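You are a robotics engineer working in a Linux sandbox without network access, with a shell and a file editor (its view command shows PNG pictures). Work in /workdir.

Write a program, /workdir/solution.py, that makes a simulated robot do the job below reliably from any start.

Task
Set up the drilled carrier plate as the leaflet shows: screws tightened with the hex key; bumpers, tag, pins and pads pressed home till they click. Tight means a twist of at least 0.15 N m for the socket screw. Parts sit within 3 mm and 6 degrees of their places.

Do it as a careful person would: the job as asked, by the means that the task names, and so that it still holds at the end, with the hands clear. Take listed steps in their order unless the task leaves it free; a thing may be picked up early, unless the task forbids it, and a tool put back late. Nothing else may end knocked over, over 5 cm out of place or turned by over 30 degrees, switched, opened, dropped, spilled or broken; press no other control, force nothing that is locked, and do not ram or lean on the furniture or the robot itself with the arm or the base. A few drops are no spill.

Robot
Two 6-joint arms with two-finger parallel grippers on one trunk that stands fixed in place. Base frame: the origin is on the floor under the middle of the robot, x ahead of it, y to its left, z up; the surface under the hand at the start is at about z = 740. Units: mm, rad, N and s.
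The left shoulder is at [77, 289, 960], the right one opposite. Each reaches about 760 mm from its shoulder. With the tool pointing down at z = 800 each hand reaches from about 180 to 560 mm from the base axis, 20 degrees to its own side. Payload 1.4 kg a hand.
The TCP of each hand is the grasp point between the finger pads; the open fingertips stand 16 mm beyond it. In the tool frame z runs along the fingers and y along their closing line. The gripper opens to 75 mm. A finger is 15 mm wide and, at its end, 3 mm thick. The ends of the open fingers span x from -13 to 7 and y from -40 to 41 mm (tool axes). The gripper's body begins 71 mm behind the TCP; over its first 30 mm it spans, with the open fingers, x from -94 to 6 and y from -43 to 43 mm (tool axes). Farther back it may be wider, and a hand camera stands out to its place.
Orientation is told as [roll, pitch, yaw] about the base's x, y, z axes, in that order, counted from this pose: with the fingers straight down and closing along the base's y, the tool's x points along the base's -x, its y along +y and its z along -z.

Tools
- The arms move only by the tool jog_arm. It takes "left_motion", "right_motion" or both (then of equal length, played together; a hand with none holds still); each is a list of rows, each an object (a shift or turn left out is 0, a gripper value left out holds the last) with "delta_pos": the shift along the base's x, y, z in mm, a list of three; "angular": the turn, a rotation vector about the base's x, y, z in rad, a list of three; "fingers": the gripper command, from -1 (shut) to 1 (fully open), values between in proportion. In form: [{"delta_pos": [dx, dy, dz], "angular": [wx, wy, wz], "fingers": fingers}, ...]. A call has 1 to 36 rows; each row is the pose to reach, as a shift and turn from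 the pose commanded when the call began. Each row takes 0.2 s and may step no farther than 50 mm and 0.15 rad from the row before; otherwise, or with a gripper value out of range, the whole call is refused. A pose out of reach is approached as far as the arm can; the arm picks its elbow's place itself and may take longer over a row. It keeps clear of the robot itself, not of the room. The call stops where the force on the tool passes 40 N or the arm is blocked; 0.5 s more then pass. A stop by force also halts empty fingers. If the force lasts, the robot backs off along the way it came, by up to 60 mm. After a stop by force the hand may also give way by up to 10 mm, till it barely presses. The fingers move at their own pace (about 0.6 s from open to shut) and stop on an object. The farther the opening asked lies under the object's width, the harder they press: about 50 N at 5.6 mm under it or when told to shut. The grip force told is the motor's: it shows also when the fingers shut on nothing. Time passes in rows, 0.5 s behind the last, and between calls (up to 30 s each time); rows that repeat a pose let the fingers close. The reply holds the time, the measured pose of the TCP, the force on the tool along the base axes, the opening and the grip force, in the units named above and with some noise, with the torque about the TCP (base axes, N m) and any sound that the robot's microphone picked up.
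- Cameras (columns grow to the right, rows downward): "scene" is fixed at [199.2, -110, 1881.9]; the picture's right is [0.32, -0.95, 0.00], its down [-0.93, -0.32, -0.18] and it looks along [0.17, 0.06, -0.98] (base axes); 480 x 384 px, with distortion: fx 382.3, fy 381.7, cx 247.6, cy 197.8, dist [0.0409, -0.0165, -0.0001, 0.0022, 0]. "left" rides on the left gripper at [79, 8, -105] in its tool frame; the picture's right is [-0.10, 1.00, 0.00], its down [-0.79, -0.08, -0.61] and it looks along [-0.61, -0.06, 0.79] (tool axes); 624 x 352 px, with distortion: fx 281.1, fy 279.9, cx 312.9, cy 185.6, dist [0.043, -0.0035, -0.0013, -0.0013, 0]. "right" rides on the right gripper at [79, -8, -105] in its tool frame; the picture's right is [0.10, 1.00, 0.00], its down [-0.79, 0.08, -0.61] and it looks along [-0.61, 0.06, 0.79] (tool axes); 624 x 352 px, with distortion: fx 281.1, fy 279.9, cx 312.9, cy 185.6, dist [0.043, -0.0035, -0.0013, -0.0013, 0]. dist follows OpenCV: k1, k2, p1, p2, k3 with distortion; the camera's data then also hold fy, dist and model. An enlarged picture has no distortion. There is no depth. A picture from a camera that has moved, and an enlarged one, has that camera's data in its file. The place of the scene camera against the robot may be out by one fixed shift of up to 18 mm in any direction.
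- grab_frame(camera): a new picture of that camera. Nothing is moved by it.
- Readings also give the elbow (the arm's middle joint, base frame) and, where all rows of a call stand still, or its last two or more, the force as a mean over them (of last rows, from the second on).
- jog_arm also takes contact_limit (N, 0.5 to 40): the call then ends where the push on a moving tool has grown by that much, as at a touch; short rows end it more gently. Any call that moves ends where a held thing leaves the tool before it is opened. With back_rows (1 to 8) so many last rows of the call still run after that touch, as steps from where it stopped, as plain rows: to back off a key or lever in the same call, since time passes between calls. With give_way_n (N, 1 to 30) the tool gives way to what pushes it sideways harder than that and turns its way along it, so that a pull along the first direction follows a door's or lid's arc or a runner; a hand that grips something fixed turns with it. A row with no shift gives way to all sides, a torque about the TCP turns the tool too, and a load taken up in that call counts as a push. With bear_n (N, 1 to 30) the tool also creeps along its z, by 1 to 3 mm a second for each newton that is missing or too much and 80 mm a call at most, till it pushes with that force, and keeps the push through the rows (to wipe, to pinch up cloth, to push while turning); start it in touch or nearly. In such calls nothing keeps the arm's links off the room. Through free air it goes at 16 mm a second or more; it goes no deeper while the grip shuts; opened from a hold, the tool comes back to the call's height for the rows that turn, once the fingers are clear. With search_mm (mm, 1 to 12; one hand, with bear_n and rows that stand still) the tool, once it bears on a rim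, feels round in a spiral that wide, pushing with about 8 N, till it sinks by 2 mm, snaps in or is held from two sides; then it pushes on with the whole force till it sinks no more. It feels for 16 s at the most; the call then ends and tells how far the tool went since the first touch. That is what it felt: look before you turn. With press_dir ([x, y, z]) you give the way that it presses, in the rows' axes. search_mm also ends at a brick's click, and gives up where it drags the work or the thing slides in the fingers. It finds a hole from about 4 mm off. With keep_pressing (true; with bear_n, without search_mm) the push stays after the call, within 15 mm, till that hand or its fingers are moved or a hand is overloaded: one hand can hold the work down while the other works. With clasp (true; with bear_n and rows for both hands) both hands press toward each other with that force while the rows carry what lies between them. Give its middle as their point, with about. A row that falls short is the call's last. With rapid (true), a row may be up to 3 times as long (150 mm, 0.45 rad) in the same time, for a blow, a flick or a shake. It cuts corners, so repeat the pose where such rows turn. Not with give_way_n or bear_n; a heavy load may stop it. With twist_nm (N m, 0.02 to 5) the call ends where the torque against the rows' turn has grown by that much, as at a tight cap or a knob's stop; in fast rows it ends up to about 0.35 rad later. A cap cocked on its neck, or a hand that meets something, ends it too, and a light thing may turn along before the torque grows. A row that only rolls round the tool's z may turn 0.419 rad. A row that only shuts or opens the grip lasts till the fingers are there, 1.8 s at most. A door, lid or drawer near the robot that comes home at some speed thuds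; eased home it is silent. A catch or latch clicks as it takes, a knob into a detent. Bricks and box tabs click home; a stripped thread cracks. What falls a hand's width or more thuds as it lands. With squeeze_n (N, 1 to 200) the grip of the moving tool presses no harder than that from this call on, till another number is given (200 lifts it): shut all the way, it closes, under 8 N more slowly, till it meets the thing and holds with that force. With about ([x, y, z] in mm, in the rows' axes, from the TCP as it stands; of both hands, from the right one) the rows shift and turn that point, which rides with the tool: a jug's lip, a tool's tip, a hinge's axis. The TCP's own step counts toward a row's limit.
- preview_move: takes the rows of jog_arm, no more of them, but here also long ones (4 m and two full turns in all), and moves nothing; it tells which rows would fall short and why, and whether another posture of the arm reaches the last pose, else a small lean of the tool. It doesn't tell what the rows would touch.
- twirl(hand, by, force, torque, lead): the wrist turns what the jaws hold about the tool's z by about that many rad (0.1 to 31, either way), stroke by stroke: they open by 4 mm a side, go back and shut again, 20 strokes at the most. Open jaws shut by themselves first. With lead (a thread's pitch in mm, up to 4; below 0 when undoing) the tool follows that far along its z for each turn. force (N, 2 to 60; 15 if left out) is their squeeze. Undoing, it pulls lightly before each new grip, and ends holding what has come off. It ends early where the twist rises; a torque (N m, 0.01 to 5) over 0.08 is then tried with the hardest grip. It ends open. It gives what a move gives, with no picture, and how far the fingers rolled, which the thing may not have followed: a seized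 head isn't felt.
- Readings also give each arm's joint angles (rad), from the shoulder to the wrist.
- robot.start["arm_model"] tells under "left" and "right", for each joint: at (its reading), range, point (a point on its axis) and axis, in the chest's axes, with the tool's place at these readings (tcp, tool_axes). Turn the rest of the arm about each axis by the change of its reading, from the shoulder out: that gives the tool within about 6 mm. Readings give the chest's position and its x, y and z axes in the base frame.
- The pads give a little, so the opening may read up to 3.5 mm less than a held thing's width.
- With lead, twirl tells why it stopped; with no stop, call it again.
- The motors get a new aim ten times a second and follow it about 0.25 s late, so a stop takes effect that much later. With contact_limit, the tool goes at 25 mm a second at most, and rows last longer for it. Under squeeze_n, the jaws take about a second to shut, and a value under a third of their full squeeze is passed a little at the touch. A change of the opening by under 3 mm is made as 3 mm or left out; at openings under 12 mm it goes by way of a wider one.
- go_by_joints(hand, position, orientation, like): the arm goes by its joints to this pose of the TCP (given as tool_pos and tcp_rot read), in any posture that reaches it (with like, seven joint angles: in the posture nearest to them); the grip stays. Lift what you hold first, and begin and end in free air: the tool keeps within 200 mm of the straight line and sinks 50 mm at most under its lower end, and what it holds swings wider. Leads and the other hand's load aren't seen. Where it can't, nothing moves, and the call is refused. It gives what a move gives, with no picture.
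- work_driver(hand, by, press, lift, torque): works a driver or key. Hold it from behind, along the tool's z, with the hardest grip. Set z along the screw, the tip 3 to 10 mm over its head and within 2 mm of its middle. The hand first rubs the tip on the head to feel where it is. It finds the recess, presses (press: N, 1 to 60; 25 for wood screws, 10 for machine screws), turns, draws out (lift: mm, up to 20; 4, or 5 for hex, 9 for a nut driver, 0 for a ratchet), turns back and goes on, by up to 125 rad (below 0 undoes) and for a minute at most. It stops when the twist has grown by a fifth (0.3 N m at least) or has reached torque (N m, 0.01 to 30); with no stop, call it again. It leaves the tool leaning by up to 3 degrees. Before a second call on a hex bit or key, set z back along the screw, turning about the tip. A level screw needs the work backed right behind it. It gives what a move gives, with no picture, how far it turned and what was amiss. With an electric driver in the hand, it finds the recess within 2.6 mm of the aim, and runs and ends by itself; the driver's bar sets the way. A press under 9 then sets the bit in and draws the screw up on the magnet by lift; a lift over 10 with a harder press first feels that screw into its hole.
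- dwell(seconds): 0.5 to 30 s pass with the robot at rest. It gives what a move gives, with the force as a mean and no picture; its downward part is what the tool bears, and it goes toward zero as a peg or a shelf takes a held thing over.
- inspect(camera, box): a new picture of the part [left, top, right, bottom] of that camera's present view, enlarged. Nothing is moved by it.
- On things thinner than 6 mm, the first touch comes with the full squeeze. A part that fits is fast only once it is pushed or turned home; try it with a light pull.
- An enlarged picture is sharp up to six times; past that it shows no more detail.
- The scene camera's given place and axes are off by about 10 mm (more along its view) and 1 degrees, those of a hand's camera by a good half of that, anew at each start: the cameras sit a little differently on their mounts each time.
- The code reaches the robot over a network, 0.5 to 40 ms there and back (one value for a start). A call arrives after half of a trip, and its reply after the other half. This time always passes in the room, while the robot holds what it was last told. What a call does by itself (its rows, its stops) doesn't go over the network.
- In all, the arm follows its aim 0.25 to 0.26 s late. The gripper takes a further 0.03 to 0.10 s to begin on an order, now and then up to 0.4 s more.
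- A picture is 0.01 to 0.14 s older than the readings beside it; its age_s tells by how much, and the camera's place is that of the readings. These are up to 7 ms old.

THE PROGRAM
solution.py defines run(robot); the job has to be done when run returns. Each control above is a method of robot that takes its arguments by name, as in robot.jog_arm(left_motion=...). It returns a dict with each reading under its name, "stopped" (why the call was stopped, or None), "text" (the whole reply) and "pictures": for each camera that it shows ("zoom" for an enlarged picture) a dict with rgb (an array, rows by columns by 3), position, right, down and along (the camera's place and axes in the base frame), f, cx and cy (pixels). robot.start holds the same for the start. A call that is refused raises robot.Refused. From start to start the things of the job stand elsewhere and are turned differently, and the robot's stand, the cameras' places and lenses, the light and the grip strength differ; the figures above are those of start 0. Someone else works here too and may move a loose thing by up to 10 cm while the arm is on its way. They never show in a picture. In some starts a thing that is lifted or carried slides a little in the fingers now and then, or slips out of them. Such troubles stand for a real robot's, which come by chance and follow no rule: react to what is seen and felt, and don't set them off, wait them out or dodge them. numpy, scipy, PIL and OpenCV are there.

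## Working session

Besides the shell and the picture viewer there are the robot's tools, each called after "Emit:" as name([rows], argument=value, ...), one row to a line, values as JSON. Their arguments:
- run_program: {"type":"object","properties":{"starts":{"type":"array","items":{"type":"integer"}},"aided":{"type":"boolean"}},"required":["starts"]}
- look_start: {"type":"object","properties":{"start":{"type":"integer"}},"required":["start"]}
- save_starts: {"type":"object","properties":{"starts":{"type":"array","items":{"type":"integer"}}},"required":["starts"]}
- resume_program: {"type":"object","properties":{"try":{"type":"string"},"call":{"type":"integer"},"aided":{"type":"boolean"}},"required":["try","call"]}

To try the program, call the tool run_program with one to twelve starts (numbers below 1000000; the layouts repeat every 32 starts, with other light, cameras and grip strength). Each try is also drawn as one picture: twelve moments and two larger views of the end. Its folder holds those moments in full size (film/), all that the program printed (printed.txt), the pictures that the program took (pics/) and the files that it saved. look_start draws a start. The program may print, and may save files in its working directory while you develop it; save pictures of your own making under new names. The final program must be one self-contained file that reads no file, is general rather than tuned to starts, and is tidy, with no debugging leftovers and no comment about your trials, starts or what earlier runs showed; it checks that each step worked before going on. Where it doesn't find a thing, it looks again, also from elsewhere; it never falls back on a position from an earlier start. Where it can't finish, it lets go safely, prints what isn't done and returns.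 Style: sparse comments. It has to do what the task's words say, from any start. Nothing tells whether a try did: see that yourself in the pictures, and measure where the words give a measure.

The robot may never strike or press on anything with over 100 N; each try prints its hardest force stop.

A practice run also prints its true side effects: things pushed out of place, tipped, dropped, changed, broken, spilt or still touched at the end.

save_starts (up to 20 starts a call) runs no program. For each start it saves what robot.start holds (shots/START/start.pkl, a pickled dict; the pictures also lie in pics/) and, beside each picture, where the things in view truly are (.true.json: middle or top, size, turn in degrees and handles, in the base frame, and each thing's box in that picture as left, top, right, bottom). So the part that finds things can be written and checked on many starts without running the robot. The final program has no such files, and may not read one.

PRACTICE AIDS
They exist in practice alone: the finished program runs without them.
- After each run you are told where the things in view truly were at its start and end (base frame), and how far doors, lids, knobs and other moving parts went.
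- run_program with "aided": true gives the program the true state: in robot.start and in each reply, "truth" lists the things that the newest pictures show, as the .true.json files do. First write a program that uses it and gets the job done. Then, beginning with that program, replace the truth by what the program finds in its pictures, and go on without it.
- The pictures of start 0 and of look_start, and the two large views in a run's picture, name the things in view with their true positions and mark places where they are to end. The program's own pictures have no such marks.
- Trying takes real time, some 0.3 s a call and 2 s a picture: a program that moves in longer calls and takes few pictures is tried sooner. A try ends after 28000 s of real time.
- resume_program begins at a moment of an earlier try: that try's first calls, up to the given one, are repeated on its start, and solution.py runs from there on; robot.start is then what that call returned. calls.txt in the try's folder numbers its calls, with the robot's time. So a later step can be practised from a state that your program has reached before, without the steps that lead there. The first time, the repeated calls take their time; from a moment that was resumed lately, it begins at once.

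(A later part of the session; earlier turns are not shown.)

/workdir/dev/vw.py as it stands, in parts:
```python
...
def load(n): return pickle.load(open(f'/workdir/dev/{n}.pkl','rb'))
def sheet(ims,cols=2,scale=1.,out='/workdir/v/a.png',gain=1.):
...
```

```bash
cd /workdir; ls; wc -l src/* dev/*.py
```

```text
dev
pics
runs
shots
solution.py
src
start0
v
   94 src/a_geom.py
  149 src/b_shapes.py
  131 src/c_vision.py
   65 dev/base.py
   29 dev/cal0.py
   15 dev/fing.py
   12 dev/let.py
   12 dev/lib.py
   17 dev/t1.py
   23 dev/t2.py
   21 dev/t3.py
   12 dev/vw.py
  580 total
```

```bash
cd /workdir; cat src/a_geom.py src/b_shapes.py src/c_vision.py
```

```text
"""Sets up the drilled carrier plate: guides, screws, bumpers, tag, pins, posts and pads. Units: mm, rad, N."""
import cv2
import numpy as np
from scipy.optimize import least_squares
from scipy.spatial import ConvexHull
from scipy.spatial.transform import Rotation

cv2.setNumThreads(1)
norm = np.linalg.norm
EX, EY, EZ = np.eye(3)
DOWN = np.diag([-1.0, 1.0, -1.0])


# ---------------------------------------------------------------- geometry

def unit(v):
    v = np.asarray(v, float)
    return v / np.maximum(norm(v, axis=-1, keepdims=True), 1e-9)


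def rot(v):
    return cv2.Rodrigues(np.asarray(v, float))[0]


def rotvec(R):
    return Rotation.from_matrix(R[:3, :3]).as_rotvec()


def rx(a):
    c, s = np.cos(a), np.sin(a)
    return np.array([[1, 0, 0], [0, c, -s], [0, s, c]])


def ry(a):
    c, s = np.cos(a), np.sin(a)
    return np.array([[c, 0, s], [0, 1, 0], [-s, 0, c]])


def rz(a):
    c, s = np.cos(a), np.sin(a)
    return np.array([[c, -s, 0], [s, c, 0], [0, 0, 1]])


def frame(R=np.eye(3), p=(0, 0, 0)):
    M = np.eye(4)
    M[:3, :3] = R
    M[:3, 3] = p
    return M


def shift(*p):
    return frame(p=p if len(p) == 3 else p[0])


def inv(M):
    return frame(M[:3, :3].T, -M[:3, :3].T @ M[:3, 3])


def apply(M, P):
    return np.asarray(P, float) @ M[:3, :3].T + M[:3, 3]


def twist(x):
    return frame(rot(x[3:]), x[:3])


def untwist(M):
    return np.r_[M[:3, 3], rotvec(M)]


def angle(a, b):
    return float(np.arccos(np.clip(unit(a) @ unit(b), -1, 1)))


def wrap(a):
    return (a + np.pi) % (2 * np.pi) - np.pi


def swing(a, b):
    """The smallest rotation that takes direction a to direction b."""
    axis = np.cross(unit(a), unit(b))
    if norm(axis) < 1e-9:
        axis = np.cross(a, EX if abs(unit(a)[0]) < 0.9 else EY)
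    return rot(unit(axis) * angle(a, b))


def heading(v):
    return float(np.arctan2(v[1], v[0]))


def circle(x, y, r, n):
    a = np.arange(n) * 2 * np.pi / n
    return np.c_[x + r * np.cos(a), y + r * np.sin(a)]


# ---------------------------------------------------------------- shapes

def planes(points):
    eq = ConvexHull(points).equations
    return eq[np.unique(eq.round(3), axis=0, return_index=True)[1]]


def prism(outline, z0, z1):
    return np.array([(x, y, z) for x, y in outline for z in (z0, z1)], float)


def box(x0, x1, y0, y1, z0, z1):
    return prism([(x0, y0), (x1, y0), (x1, y1), (x0, y1)], z0, z1)


class Shape:
    """A rigid thing: convex solids for hiding and collisions, sampled edges for fitting to pictures."""

    def __init__(self):
        self.hulls, self.solids, self.walls = [], [], []
        self.rows = np.zeros((0, 14))

    def add_solid(self, points):
        self.hulls.append(np.asarray(points, float))
        self.solids.append(planes(points))
        corners = np.vstack(self.hulls)
        self.middle = (corners.min(0) + corners.max(0)) / 2
        self.radius = norm(corners - self.middle, axis=1).max()
        return self

    def add_edge(self, P, along, face1, face2, weight=1.0, dark=0):
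        one = np.ones((len(P), 1))
        self.rows = np.vstack([self.rows, np.hstack([P, one * along, one * face1, one * face2, one * weight, one * dark])])

    def add_line(self, a, b, face1, face2, gap=2.0, weight=1.0, dark=0):
        a, b = np.array(a, float), np.array(b, float)
        n = max(1, round(norm(b - a) / gap))
        self.add_edge(a + ((np.arange(n) + 0.5) / n)[:, None] * (b - a), unit(b - a), face1, face2, weight, dark)

    def add_mark(self, outline, z, gap=1.5, weight=1.0, dark=0):
        """A closed outline on an upward face; with dark, its left side is the darker one."""
        for a, b in zip(outline, np.roll(outline, -1, 0)):
            self.add_line((*a, z), (*b, z), EZ, EZ, gap, weight, dark)

    def add_ring(self, x, y, z, r, face1=(0, 1), face2=(0, 1), weight=1.0, dark=0):
        out = np.c_[circle(0, 0, 1, max(14, int(3.5 * r))), np.zeros(max(14, int(3.5 * r)))]
        self.add_edge(r * out + (x, y, z), np.cross(EZ, out), face1[0] * out + face1[1] * EZ,
                      face2[0] * out + face2[1] * EZ, weight, dark)

    def add_block(self, points, gap=2.0):
        self.add_solid(points)
        points, faces = self.hulls[-1], self.solids[-1]
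        on = abs(points @ faces[:, :3].T + faces[:, 3]) < 0.05
        for i in range(len(faces)):
            for j in range(i):
                ends = points[on[:, i] & on[:, j]]
                if len(ends) == 2:
                    self.add_line(*ends, faces[i, :3], faces[j, :3], gap)
        return self

    def add_lathe(self, profile, x=0.0, y=0.0):
        """A turned solid; the profile runs as (radius, z) from bottom to top."""
        pts = np.array([(0, profile[0][1]), *profile, (0, profile[-1][1])], float)
        faces = unit(np.diff(pts, axis=0)[:, ::-1] * (1, -1))
        for i in range(1, len(pts) - 1):
            (r0, z0), (r1, z1) = pts[i], pts[i + 1]
            inner = faces[i - 1, 0] * faces[i, 1] < faces[i - 1, 1] * faces[i, 0]
            self.add_ring(x, y, z0, r0, faces[i - 1], faces[i], 0.4 if inner else 1.0)
            if z1 - z0 > 2.5:
                self.walls.append((x, y, r0, z0, r1, z1))
                self.add_solid(np.vstack([np.c_[circle(x, y, r, 12), np.full(12, z)] for r, z in pts[i:i + 2]]))
        return self

    def edges(self, eye):
        """Edge samples that face the eye: point, direction, outward direction if on the outline, weight, dark side."""
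        P, along, f1, f2 = (self.rows[:, i:i + 3] for i in (0, 3, 6, 9))
        ray = unit(eye - P)
        a, b = (f1 * ray).sum(1) > 0.04, (f2 * ray).sum(1) > 0.04
        crease = a & b & (abs(f1 - f2).sum(1) > 0.01)
        out = [np.c_[P, along, (f1 + f2) * (a ^ b)[:, None], self.rows[:, 12] * np.where(crease, 0.45, 1), self.rows[:, 13]][a | b]]
        for x, y, r0, z0, r1, z1 in self.walls:
            e = eye - (x, y, z0)
            c = (r0 + e[2] * (r1 - r0) / (z1 - z0)) / max(norm(e[:2]), 1e-6)
            if abs(c) < 0.98:
                n = max(2, round((z1 - z0) / 1.7))
                t = ((np.arange(n) + 0.5) / n)[:, None]
                for side in (-1, 1):
                    u = rz(heading(e) + side * np.arccos(c))[:, 0]
                    d = (r1 - r0) * u + (z1 - z0) * EZ
                    out.append(np.c_[(x, y, z0) + r0 * u + t * d, np.tile(np.r_[unit(d), u, 1, 0], (n, 1))])
        return np.vstack(out)

    def hides(self, eye, P, grow):
        """Which points are hidden from the eye by this shape, grown by so much."""
        d = P - eye
        t = np.clip((self.middle - eye) @ d.T / (d * d).sum(1), 0, 1)
        near = np.flatnonzero(norm(eye + t[:, None] * d - self.middle, axis=1) < self.radius + 2 * abs(grow))
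        hidden = np.zeros(len(P), bool)
        if len(near):
            for eq in self.solids:
                slope = d[near] @ eq[:, :3].T
                cross = (grow - eq[:, :3] @ eye - eq[:, 3]) / np.where(abs(slope) < 1e-9, 1e-9, slope)
                enter = np.where(slope < -1e-9, cross, 0).max(1)
                leave = np.where(slope >= -1e-9, cross, 1).min(1)
                hidden[near] |= np.maximum(enter, 0) < np.minimum(leave, 1)
        return hidden

    def distance(self, P):
        return np.min([(P @ eq[:, :3].T + eq[:, 3]).max(-1) for eq in self.solids], axis=0)


LETTERS = (
    "74,79.5 74,82 62,86.3 62,84.3 65,83.3 65,78.2 62,77.1 62,75.1;72.3,80.8 66.5,78.8 66.5,82.7;"
    "74,5.6 62,5.6 62,-.8 62.8,-3.7 65.2,-5 67.2,-4.2 68.2,-2.3 69.3,-3.7 71.2,-4.2 73.2,-3.2 74,-.6;"
    "67.6,-.8 67,-2.3 65.6,-2.9 64.3,-2.5 63.5,-1.2 63.5,3.5 67.6,3.5;"
    "72.6,-.5 72.1,-1.7 70.9,-2.2 69.6,-1.8 69,-.6 69,3.5 72.6,3.5;"
    "73.5,-76.9 72,-75.1 69.9,-74.3 66.7,-74.2 64.5,-74.9 63,-76.3 61.9,-80.1 62.5,-83 65,-85.3 65.6,-83.6 63.5,-81.3 "
    "64,-77.8 66.3,-76.3 69.8,-76.3 71.4,-77 72.6,-79 72.5,-81.6 70.8,-83.4 71.4,-85.2 73.5,-83.1 74.2,-80;"
    "-61.5,85.6 -73.6,85.6 -73.6,80.5 -72.3,77.1 -70.8,75.9 -68.3,75 -65.5,75.1 -62.7,77 -61.5,81;"
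    "-62.9,83.6 -62.9,80.7 -64.2,78 -67.4,77 -70.7,78 -72.1,81 -72.1,83.6;"
    "-60.9,-30.8 -73.9,-30.8 -73.9,-41.1 -72.3,-41.1 -72.3,-32.9 -68,-32.9 -68,-40.2 -66.5,-40.2 -66.5,-32.9 "
    "-62.4,-32.9 -62.4,-40.8 -60.9,-40.8;"
    "-60.8,-75.2 -74,-75.2 -74,-77.5 -69,-77.5 -69,-84.8 -67.3,-84.8 -67.3,-77.5 -62.4,-77.5 -62.4,-85 -60.8,-85")

# The plate's frame: the middle of its top, x away from the red stripe, y to the left.
HOLES = {'A': (48, 80, 6.8), 'B': (48, 0, 6.8), 'C': (48, -80, 6.8), 'D': (-48, 80, 6.8), 'E': (-48, -36, 6.8),
         'F': (-48, -80, 6.8), 'thin': (4, 40, 5.8), 'thick': (4, -40, 7.8), 'tag': (-52, 26, 4.8),
         'left': (0, 129, 4.9), 'right': (0, -129, 4.9)}
STUDS = [(x, y) for x in (70, -70) for y in (134, -134)]
STRIPE = np.array([(-78, -100), (-78, 100), (-86, 100), (-86, -100)], float)
PLATE_HEIGHT = 24.0


def make_plate():
    plate = Shape().add_solid(box(-88, 88, -152, 152, -PLATE_HEIGHT, 0))
    rim = box(-87.5, 87.5, -151.5, 151.5, 0, 0)[::2]
    for a, b in zip(rim, np.roll(rim, -1, 0)):
        plate.add_line(a, b, EZ, EZ, 5, 0.4)
    plate.add_mark(STRIPE, 0, 3, dark=1)
    for outline in LETTERS.split(';'):
        plate.add_mark(np.array([p.split(',') for p in outline.split()], float), 0, 2.2, dark=1)
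    for x, y, r in HOLES.values():
        plate.add_ring(x, y, 0, r, weight=0.6)
    return plate


PLATE = make_plate()


# ---------------------------------------------------------------- pictures and model fitting

class View:
    """One picture with its lens; camera axes are right, down, along."""

    def __init__(self, pic):
        self.rgb = np.ascontiguousarray(pic['rgb'])
        self.size = np.array(self.rgb.shape[1::-1])
        self.f = np.array([pic['f'], pic.get('fy', pic['f'])])
        self.c = np.array([pic['cx'], pic['cy']]) + (0 if 'dist' in pic else ZOOM_OFFSET) + FULL_OFFSET * ('dist' in pic)
        self.dist = np.array(pic.get('dist', np.zeros(5)), float)
        self.told = frame(Rotation.from_matrix(np.c_[pic['right'], pic['down'], pic['along']]).as_matrix(), pic['position'])
        self.blurs = {}

    def blurred(self, step):
        if step not in self.blurs:
            self.blurs[step] = cv2.GaussianBlur(self.rgb.astype(np.float32), (0, 0), 0.6 * step)
        return self.blurs[step]

    def bend(self, x):
        k1, k2, p1, p2, k3 = self.dist
        u, v = x[..., 0], x[..., 1]
        r2 = np.minimum(u * u + v * v, 4)
        k = 1 + r2 * (k1 + r2 * (k2 + r2 * k3))
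        return np.stack([u * k + 2 * p1 * u * v + p2 * (r2 + 2 * u * u), v * k + p1 * (r2 + 2 * v * v) + 2 * p2 * u * v], -1)

    def project(self, P):
        return self.bend(P[..., :2] / np.maximum(P[..., 2:], 1)) * self.f + self.c

    def rays(self, uv):
        x = goal = (np.asarray(uv, float) - self.c) / self.f
        for _ in range(5):
            x = x + goal - self.bend(x)
        return np.concatenate([x, np.ones_like(x[..., :1])], -1)

    def inside(self, uv, margin=0):
        return ((uv >= margin) & (uv <= self.size - 1 - margin)).all(-1)

    def sample(self, uv, step=1):
        flat = uv.reshape(len(uv), -1, 2).astype(np.float32)
        got = cv2.remap(self.blurred(step), flat, None, cv2.INTER_LINEAR, borderMode=cv2.BORDER_REPLICATE)
        return got.reshape(*uv.shape[:-1], 3)


ZOOM_OFFSET = 0.0
FULL_OFFSET = 0.0


def visible_edges(shape, M, view, C, blockers):
    """Edge samples of the shape at M that the camera at C can see; blockers are (shape, pose, margin)."""
    rows = shape.edges(apply(inv(M), C[:3, 3]))
    P = apply(inv(C) @ M, rows[:, :3])
    rows = rows[(P[:, 2] > 20) & view.inside(view.project(P), 4)]
    for other, N, grow in [(shape, M, -0.35), *blockers]:
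        if len(rows):
            rows = rows[~other.hides(apply(inv(N), C[:3, 3]), apply(inv(N) @ M, rows[:, :3]), grow)]
    return rows


def find_edges(rows, M, view, C, pivot, spread):
    """For each sample: the strongest picture edges across it, and how its image moves with a twist about the pivot."""
    W = inv(C) @ M
    P = apply(W, rows[:, :3])
    uv = view.project(P)
    along = view.project(P + 0.05 * rows[:, 3:6] @ W[:3, :3].T) - uv
    across = unit(along)[:, ::-1] * (1, -1)
    slope = np.stack([((view.project(P + 0.05 * e) - uv) * across).sum(1) / 0.05 for e in (inv(C) @ pivot)[:3, :3].T], 1)
    J = np.c_[slope, np.cross(apply(inv(pivot) @ M, rows[:, :3]), slope)]
    scale = view.f[0] / P[:, 2]
    reach = np.clip(2.5 * np.percentile(np.sqrt(((J @ spread) * J).sum(1)), 80), 3, 90)
    step = 1 if reach < 17 else 2 if reach < 40 else 4
    s = np.arange(-int(reach / step) - 3, int(reach / step) + 4) * step
    side = np.array([-1, 0, 1]) * np.clip(0.45 * np.median(scale), step, 3 * step)
    grid = uv[:, None, None] + s[:, None, None] * across[:, None, None] + side[:, None] * unit(along)[:, None, None]
    line = view.sample(grid, step).mean(2)
    change = line[:, 2:] - line[:, :-2]
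    g = norm(change, axis=2) / np.sqrt(3)
    g = np.where(rows[:, 10:11] * change.sum(2) > 0, 0, g)
    a, b, c = g[:, :-2], g[:, 1:-1], g[:, 2:]
    where = s[2:-2] + step * np.clip(0.5 * (a - c) / np.minimum(a - 2 * b + c, -1e-6), -0.5, 0.5)
    strength = np.where((b > a) & (b >= c), b * b / (b * b + 30), 0)
    best = np.argsort(-strength, axis=1)[:, :5]
    blur = np.hypot(0.45 * step, 0.17 * scale)
    return J, np.take_along_axis(where, best, 1), np.take_along_axis(strength, best, 1), rows[:, 9], blur


class Fit:
    def __init__(self, pose, cov, score, count):
        self.pose, self.cov, self.score, self.count = pose, cov, score, count


def fit(shape, M, shots, sigma, pivot=None, blockers=(), search=True):
    """Fit the pose M to the shots, a list of (view, camera pose); sigma is its doubt as a twist in the pivot frame."""
    pivot = M if pivot is None else pivot
    prior = np.diag(np.square(sigma)) if np.ndim(sigma) == 1 else sigma
    firm = np.linalg.inv(prior)
    rng = np.random.default_rng(0)
    x, spread = np.zeros(6), prior
    for stage in range(0 if search else 1, 3):
        now = pivot @ twist(x) @ inv(pivot) @ M
        found = [find_edges(rows, now, view, C, pivot @ shift(x[:3]), spread) for view, C in shots
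                 for rows in [visible_edges(shape, now, view, C, blockers)] if len(rows) > 3]
        if not found:
            return Fit(M, prior, 0.0, 0)
        J, where, strength, weight, blur = (np.concatenate(a) for a in zip(*found))
        dx = np.zeros(6)
        if stage == 0:
            k = rng.permutation(len(J))[:260]
            for _ in range(6):
                tries = dx + rng.standard_normal((200, 6)) @ np.linalg.cholesky(spread).T
                tries[0] = dx
                width = np.hypot(blur[k], 0.3 * np.sqrt(((J[k] @ spread) * J[k]).sum(1)))
                miss = ((tries @ J[k].T)[:, :, None] - where[k]).astype(np.float32) / width[:, None].astype(np.float32)
                gain = (np.maximum(1 - miss * miss / 5, 0) ** 2 * strength[k].astype(np.float32)).max(2) @ weight[k]
                cost = 0.5 * ((tries @ firm) * tries).sum(1) - 60 * gain / max(weight[k].sum(), 40)
                elite = tries[np.argsort(cost)[:16]]
                dx = elite[:6].mean(0)
                spread = 0.8 * np.cov(elite.T) + 0.1 * spread
        for widen in (2.5, 1.8, 1.3, 1, 1) if stage < 2 else (1.3, 1, 1):
            miss = where - (J @ dx)[:, None]
            like = strength * np.exp(-0.5 * (miss / (1.6 * widen * blur[:, None])) ** 2)
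            pick = like.argmax(1)[:, None]
            miss, like = np.take_along_axis(miss, pick, 1)[:, 0], np.take_along_axis(like, pick, 1)[:, 0]
            w = 0.3 * weight * like / blur ** 2
            cov = np.linalg.inv((J.T * w) @ J + firm)
            dx = dx + cov @ ((J.T * w) @ miss - firm @ (x + dx))
        x = np.r_[x[:3] + dx[:3], rotvec(rot(dx[3:]) @ rot(x[3:]))]
        spread = 4 * cov
    return Fit(pivot @ twist(x) @ inv(pivot) @ M, cov, float(like @ weight / weight.sum()), len(J))
```

```bash
cd /workdir; cat dev/base.py dev/lib.py dev/vw.py; cat solution.py
```

```text
import numpy as np, cv2, pickle, time, os
from scipy.spatial.transform import Rotation as Ro
np.set_printoptions(precision=2,suppress=True,linewidth=200)
DOWN=np.diag([-1.,1,-1])
def rv(v): return cv2.Rodrigues(np.asarray(v,float))[0]
def logr(R): return Ro.from_matrix(R).as_rotvec()
def Rx(a): return rv([a,0,0])
def Ry(a): return rv([0,a,0])
def Rz(a): return rv([0,0,a])
def T(R=np.eye(3),p=(0,0,0)):
    M=np.eye(4);M[:3,:3]=R;M[:3,3]=p;return M
def inv(M): return T(M[:3,:3].T,-M[:3,:3].T@M[:3,3])
def app(M,P): return np.asarray(P,float)@M[:3,:3].T+M[:3,3]
BASE={'left':np.array([60.,300,960]),'right':np.array([60.,-300,960])}
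L1=264.;L2=np.hypot(245,60);A2=np.arctan2(60,245)
# canonical joints: yaw(+z), shoulder, elbow, wrist pitch, wrist side (about +x), roll (about +z at nominal)
def canon(h,q):
    s=1 if h=='left' else -1
    return np.array([-s*q[0],q[1],q[3]-np.pi/2,q[4]-np.pi/2,s*(q[5]-np.pi/2),s*q[6]])
def fk(h,c):
    M=T(Rz(c[0]),BASE[h])@T(Ry(c[1]),(20,0,0))@T(Ry(c[2]),(0,0,264))@T(Ry(c[3]),(245,0,60))@T(Rx(c[4]),(0,0,-74))@T(Rz(c[5]))@T(DOWN,(-44,0,-166.3))
    return M
def ik(h,M):
    R=M[:3,:3];W=M[:3,3]-166.3*R[:,2]-44*R[:,0]-BASE[h]
    y=np.arctan2(W[1],W[0]);Rl=Rz(-y)@R;z=Rl[:,2]
    side=np.arcsin(np.clip(z[1],-1,1));phi=np.arctan2(z[0],-z[2])
    r=np.hypot(W[0],W[1])-20-74*np.sin(phi);zz=W[2]+74*np.cos(phi);d=np.hypot(r,zz)
    dd=min(d,L1+L2-1e-6)
    a=np.arccos(np.clip((L1**2+dd**2-L2**2)/(2*L1*dd),-1,1));b=np.arccos(np.clip((L1**2+L2**2-dd**2)/(2*L1*L2),-1,1))
    q1=np.pi/2-np.arctan2(zz,r)-a;q2=np.pi/2+A2-b
    Rr=(Ry(-phi)@Rx(side)).T@Rl@DOWN
    return np.array([y,q1,q2,-phi-q1-q2,side,np.arctan2(Rr[1,0],Rr[0,0])]),d
def pose(h,p,tilt=0,yaw=None,side=0):
    p=np.array(p,float)
    if yaw is None: yaw=np.arctan2(*(p-BASE[h])[1::-1])
    return T(Rz(yaw)@Ry(-tilt)@Rx(side)@DOWN,p)
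class Bot:
    def __init__(s,robot,name='log'):
        s.r=robot;s.last=robot.start;s.log=[];s.name=name;s.t0=time.time()
    def tool(s,h,r=None):
        r=r or s.last
        return T(Ro.from_euler('xyz',r[h+'_tcp_rot']).as_matrix()@DOWN,r[h+'_tool_pos'])
    def call(s,fn,**k):
        r=getattr(s.r,fn)(**k)
        if 'left_tool_pos' in r: s.last=r
        return r
    def move(s,h,M,g=None,step=30,turn=.1,hold=0,**k):
        A=s.tool(h);d=M[:3,3]-A[:3,3];w=logr(M[:3,:3]@A[:3,:3].T)
        n=int(np.ceil(max(np.linalg.norm(d)/step,np.linalg.norm(w)/turn,1)))
        if n>34:
            s.move(h,T(rv(w/2)@A[:3,:3],A[:3,3]+d/2),g,step,turn);return s.move(h,M,g,step,turn,hold,**k)
        rows=[dict(delta_pos=(d*i/n).tolist(),angular=(w*i/n).tolist()) for i in list(range(1,n+1))+[n]*hold]
        if g is not None:
            for r in rows: r['fingers']=g
        return s.call('jog_arm',**{h+'_motion':rows},**k)
    def pic(s,c,box=None,tag=''):
        r=s.call('grab_frame',camera=c) if box is None else s.call('inspect',camera=c,box=[int(b) for b in box])
        p=dict(r['pictures'][c if box is None else 'zoom']);p['cam']=c;p['tag']=tag;p['truth']=r.get('truth')
        p['read']={k:v for k,v in s.last.items() if k not in('pictures','text','truth','arm_model')}
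        s.log.append(p);return p
    def save(s): pickle.dump(s.log,open(f'/workdir/dev/{s.name}.pkl','wb'))
def proj(p,X):
    R=np.array([p['right'],p['down'],p['along']]);K=np.array([[p['f'],0,p['cx']],[0,p.get('fy',p['f']),p['cy']],[0,0,1]])
    X=np.atleast_2d(np.asarray(X,float))
    return cv2.projectPoints((X-p['position'])@R.T,np.zeros(3),np.zeros(3),K,np.array(p.get('dist',np.zeros(5))))[0][:,0]
import glob,os,pickle,time,json,sys
for _f in sorted(glob.glob('/workdir/src/*.py')): exec(compile(open(_f).read(),_f,'exec'))
from vw import sheet,load
np.set_printoptions(precision=2,suppress=True,linewidth=200)
def draw(view,C,items,scale=2,blockers=(),im=None,crop=None):
    if im is None: im=cv2.resize((255*(view.rgb/255.)**.7).astype('u1'),None,fx=scale,fy=scale,interpolation=cv2.INTER_CUBIC)
    for it in items:
        sh,M=it[:2];col=it[2] if len(it)>2 else (255,0,255)
        rows=visible_edges(sh,M,view,C,blockers)
        for u in (view.project(apply(inv(C)@M,rows[:,:3]))+.5)*scale-.5: cv2.circle(im,(int(u[0]*16),int(u[1]*16)),12,col,-1,cv2.LINE_AA,4)
    return im
def readtool(r,h): return frame(Rotation.from_euler('xyz',r[h+'_tcp_rot']).as_matrix()@DOWN,r[h+'_tool_pos'])
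import cv2,numpy as np,pickle
def load(n): return pickle.load(open(f'/workdir/dev/{n}.pkl','rb'))
def sheet(ims,cols=2,scale=1.,out='/workdir/v/a.png',gain=1.):
    ims=[i['rgb'] if isinstance(i,dict) else i for i in ims]
    ims=[cv2.resize(np.ascontiguousarray(i),None,fx=scale,fy=scale,interpolation=cv2.INTER_CUBIC if scale>1 else cv2.INTER_AREA) for i in ims]
    H=max(i.shape[0] for i in ims);W=max(i.shape[1] for i in ims);rows=-(-len(ims)//cols)
    S=np.zeros((rows*H,cols*W,3),np.uint8)
    for k,i in enumerate(ims):
        if i.ndim==2: i=np.dstack([i]*3)
        S[k//cols*H:k//cols*H+i.shape[0],k%cols*W:k%cols*W+i.shape[1]]=i
    if gain!=1: S=(255*(S/255.)**(1/gain)).astype(np.uint8)
    cv2.imwrite(out,S[...,::-1])
import sys,os; sys.path.insert(0,'/workdir/dev')
from base import *
def run(robot):
    n=os.getcwd().split('start')[-1]
    b=Bot(robot,'ex3_'+n)
    if n in('0','3','30'):
      b.move('right',pose('right',[260,-480,980]));b.move('left',pose('left',[330,250,1000],0,0),g=1)
      seen=set();ts=list(robot.start['truth'])
      if n=='0': ts+=[dict(name='screw',centre=[268,105,745]),dict(name='key',centre=[545,290,800])]
      for t in ts:
        if t['name'] in seen: continue
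        p=np.array(t['centre']);h='left' if p[1]>0 else 'right'
        if np.linalg.norm((p-BASE[h])[:2])>490: continue
        seen.add(t['name'])
        b.move(h,pose(h,b.tool(h)[:3,3]*[1,1,0]+[0,0,920]))
        for tilt,back in ((-.1,0),(.55,70)):
            M=pose(h,p*[1,1,0]+[0,0,880 if t['name']!='key' else 920],tilt);M[:3,3]+=M[:3,0]*[1,1,0]*back
            b.move(h,M,g=1);q=b.pic(h,tag=t['name'])
            c=proj(q,p)[0];k=80 if 'pin' in t['name'] or 'post' in t['name'] else 140 if t['name']=='key' else 56
            try: b.pic(h,[max(c[0]-k,0),max(c[1]-k*.56,0),min(c[0]+k,624),min(c[1]+k*.56,352)],tag=t['name']+' z')
            except robot.Refused as e: pass
      b.save();return
    rng=np.random.default_rng(int(n));rec=[]
    C={h:b.tool(h) for h in BASE}
    def go(h,Ms,tag):
        rows=[dict(delta_pos=(M[:3,3]-C[h][:3,3]).tolist(),angular=logr(M[:3,:3]@C[h][:3,:3].T).tolist()) for M in Ms]
        r=b.call('jog_arm',**{h+'_motion':rows});C[h]=Ms[-1];rec.append((h,tag,C[h],b.tool(h),r[h+'_joint angles'],r[h+'_wrist_force'],r['t'],r['stopped']))
    for h,p,t in (('left',[450,150,880],0),('left',[600,150,880],.45),('right',[330,-200,880],0)):
        c0=ik(h,C[h])[0];c1=ik(h,pose(h,p,t))[0]
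        go(h,[fk(h,c0+(c1-c0)*i/20) for i in range(1,21)],'big')
        go(h,[C[h]],'wait');go(h,[C[h]]*10,'wait')
        for s in [*range(1,8),*range(6,-8,-1),*range(-6,1)]:
            go(h,[fk(h,c1+s*.004*np.array([1,1,1,2,2,2]))],'ramp')
        for k in range(8):
            c=c1+rng.normal(0,.01,6)
            go(h,[fk(h,c+a*np.array([1,1,-1,1.5,1.5,1.5])) for a in (.02,.02,-.014,-.014,.010,.010,-.007,-.007,.004,0)],'dither')
    pickle.dump(rec,open(f'/workdir/dev/ex3_{n}.pkl','wb'))
```

View /workdir/start0/pics/000_scene.png

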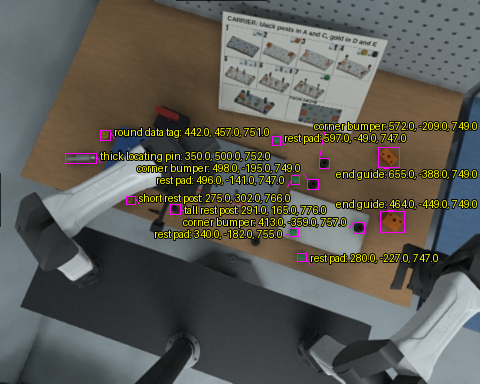

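```bash
cd /workdir/dev; python -c "
from vw import *
for n in ('ex3_0','ex3_30'):
    L=load(n); print(n,[(i,p['tag'],p['cam']) for i,p in enumerate(L)])
L=load('ex3_0')
sheet([p for p in L if p['tag'].endswith(' z')],cols=4,scale=.75,gain=1.3)
L=load('ex3_30')
sheet([p for p in L if p['tag'].endswith(' z')],cols=4,scale=.75,gain=1.3,out='/workdir/v/b.png')
"
```

```text
ex3_0 [(0, 'tall rest post', 'left'), (1, 'tall rest post z', 'left'), (2, 'tall rest post', 'left'), (3, 'tall rest post z', 'left'), (4, 'short rest post', 'left'), (5, 'short rest post z', 'left'), (6, 'short rest post', 'left'), (7, 'short rest post z', 'left'), (8, 'end guide', 'right'), (9, 'end guide z', 'right'), (10, 'end guide', 'right'), (11, 'end guide z', 'right'), (12, 'rest pad', 'right'), (13, 'rest pad z', 'right'), (14, 'rest pad', 'right'), (15, 'rest pad z', 'right'), (16, 'thin locating pin', 'left'), (17, 'thin locating pin z', 'left'), (18, 'thin locating pin', 'left'), (19, 'thin locating pin z', 'left'), (20, 'thick locating pin', 'left'), (21, 'thick locating pin z', 'left'), (22, 'thick locating pin', 'left'), (23, 'thick locating pin z', 'left'), (24, 'round data tag', 'left'), (25, 'round data tag z', 'left'), (26, 'round data tag', 'left'), (27, 'round data tag z', 'left'), (28, 'corner bumper', 'right'), (29, 'corner bumper z', 'right'), (30, 'corner bumper', 'right'), (31, 'corner bumper z', 'right'), (32, 'screw', 'left'), (33, 'screw z', 'left'), (34, 'screw', 'left'), (35, 'screw z', 'left'), (36, 'key', 'left'), (37, 'key z', 'left'), (38, 'key', 'left'), (39, 'key z', 'left')]
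ex3_30 [(0, 'tall rest post', 'left'), (1, 'tall rest post z', 'left'), (2, 'tall rest post', 'left'), (3, 'tall rest post z', 'left'), (4, 'short rest post', 'left'), (5, 'short rest post z', 'left'), (6, 'short rest post', 'left'), (7, 'short rest post z', 'left'), (8, 'end guide', 'right'), (9, 'end guide z', 'right'), (10, 'end guide', 'right'), (11, 'end guide z', 'right'), (12, 'rest pad', 'right'), (13, 'rest pad z', 'right'), (14, 'rest pad', 'right'), (15, 'rest pad z', 'right'), (16, 'thin locating pin', 'left'), (17, 'thin locating pin z', 'left'), (18, 'thin locating pin', 'left'), (19, 'thin locating pin z', 'left'), (20, 'thick locating pin', 'left'), (21, 'thick locating pin z', 'left'), (22, 'thick locating pin', 'left'), (23, 'thick locating pin z', 'left'), (24, 'round data tag', 'left'), (25, 'round data tag z', 'left'), (26, 'round data tag', 'left'), (27, 'round data tag z', 'left'), (28, 'corner bumper', 'right'), (29, 'corner bumper z', 'right'), (30, 'corner bumper', 'right'), (31, 'corner bumper z', 'right')]
```

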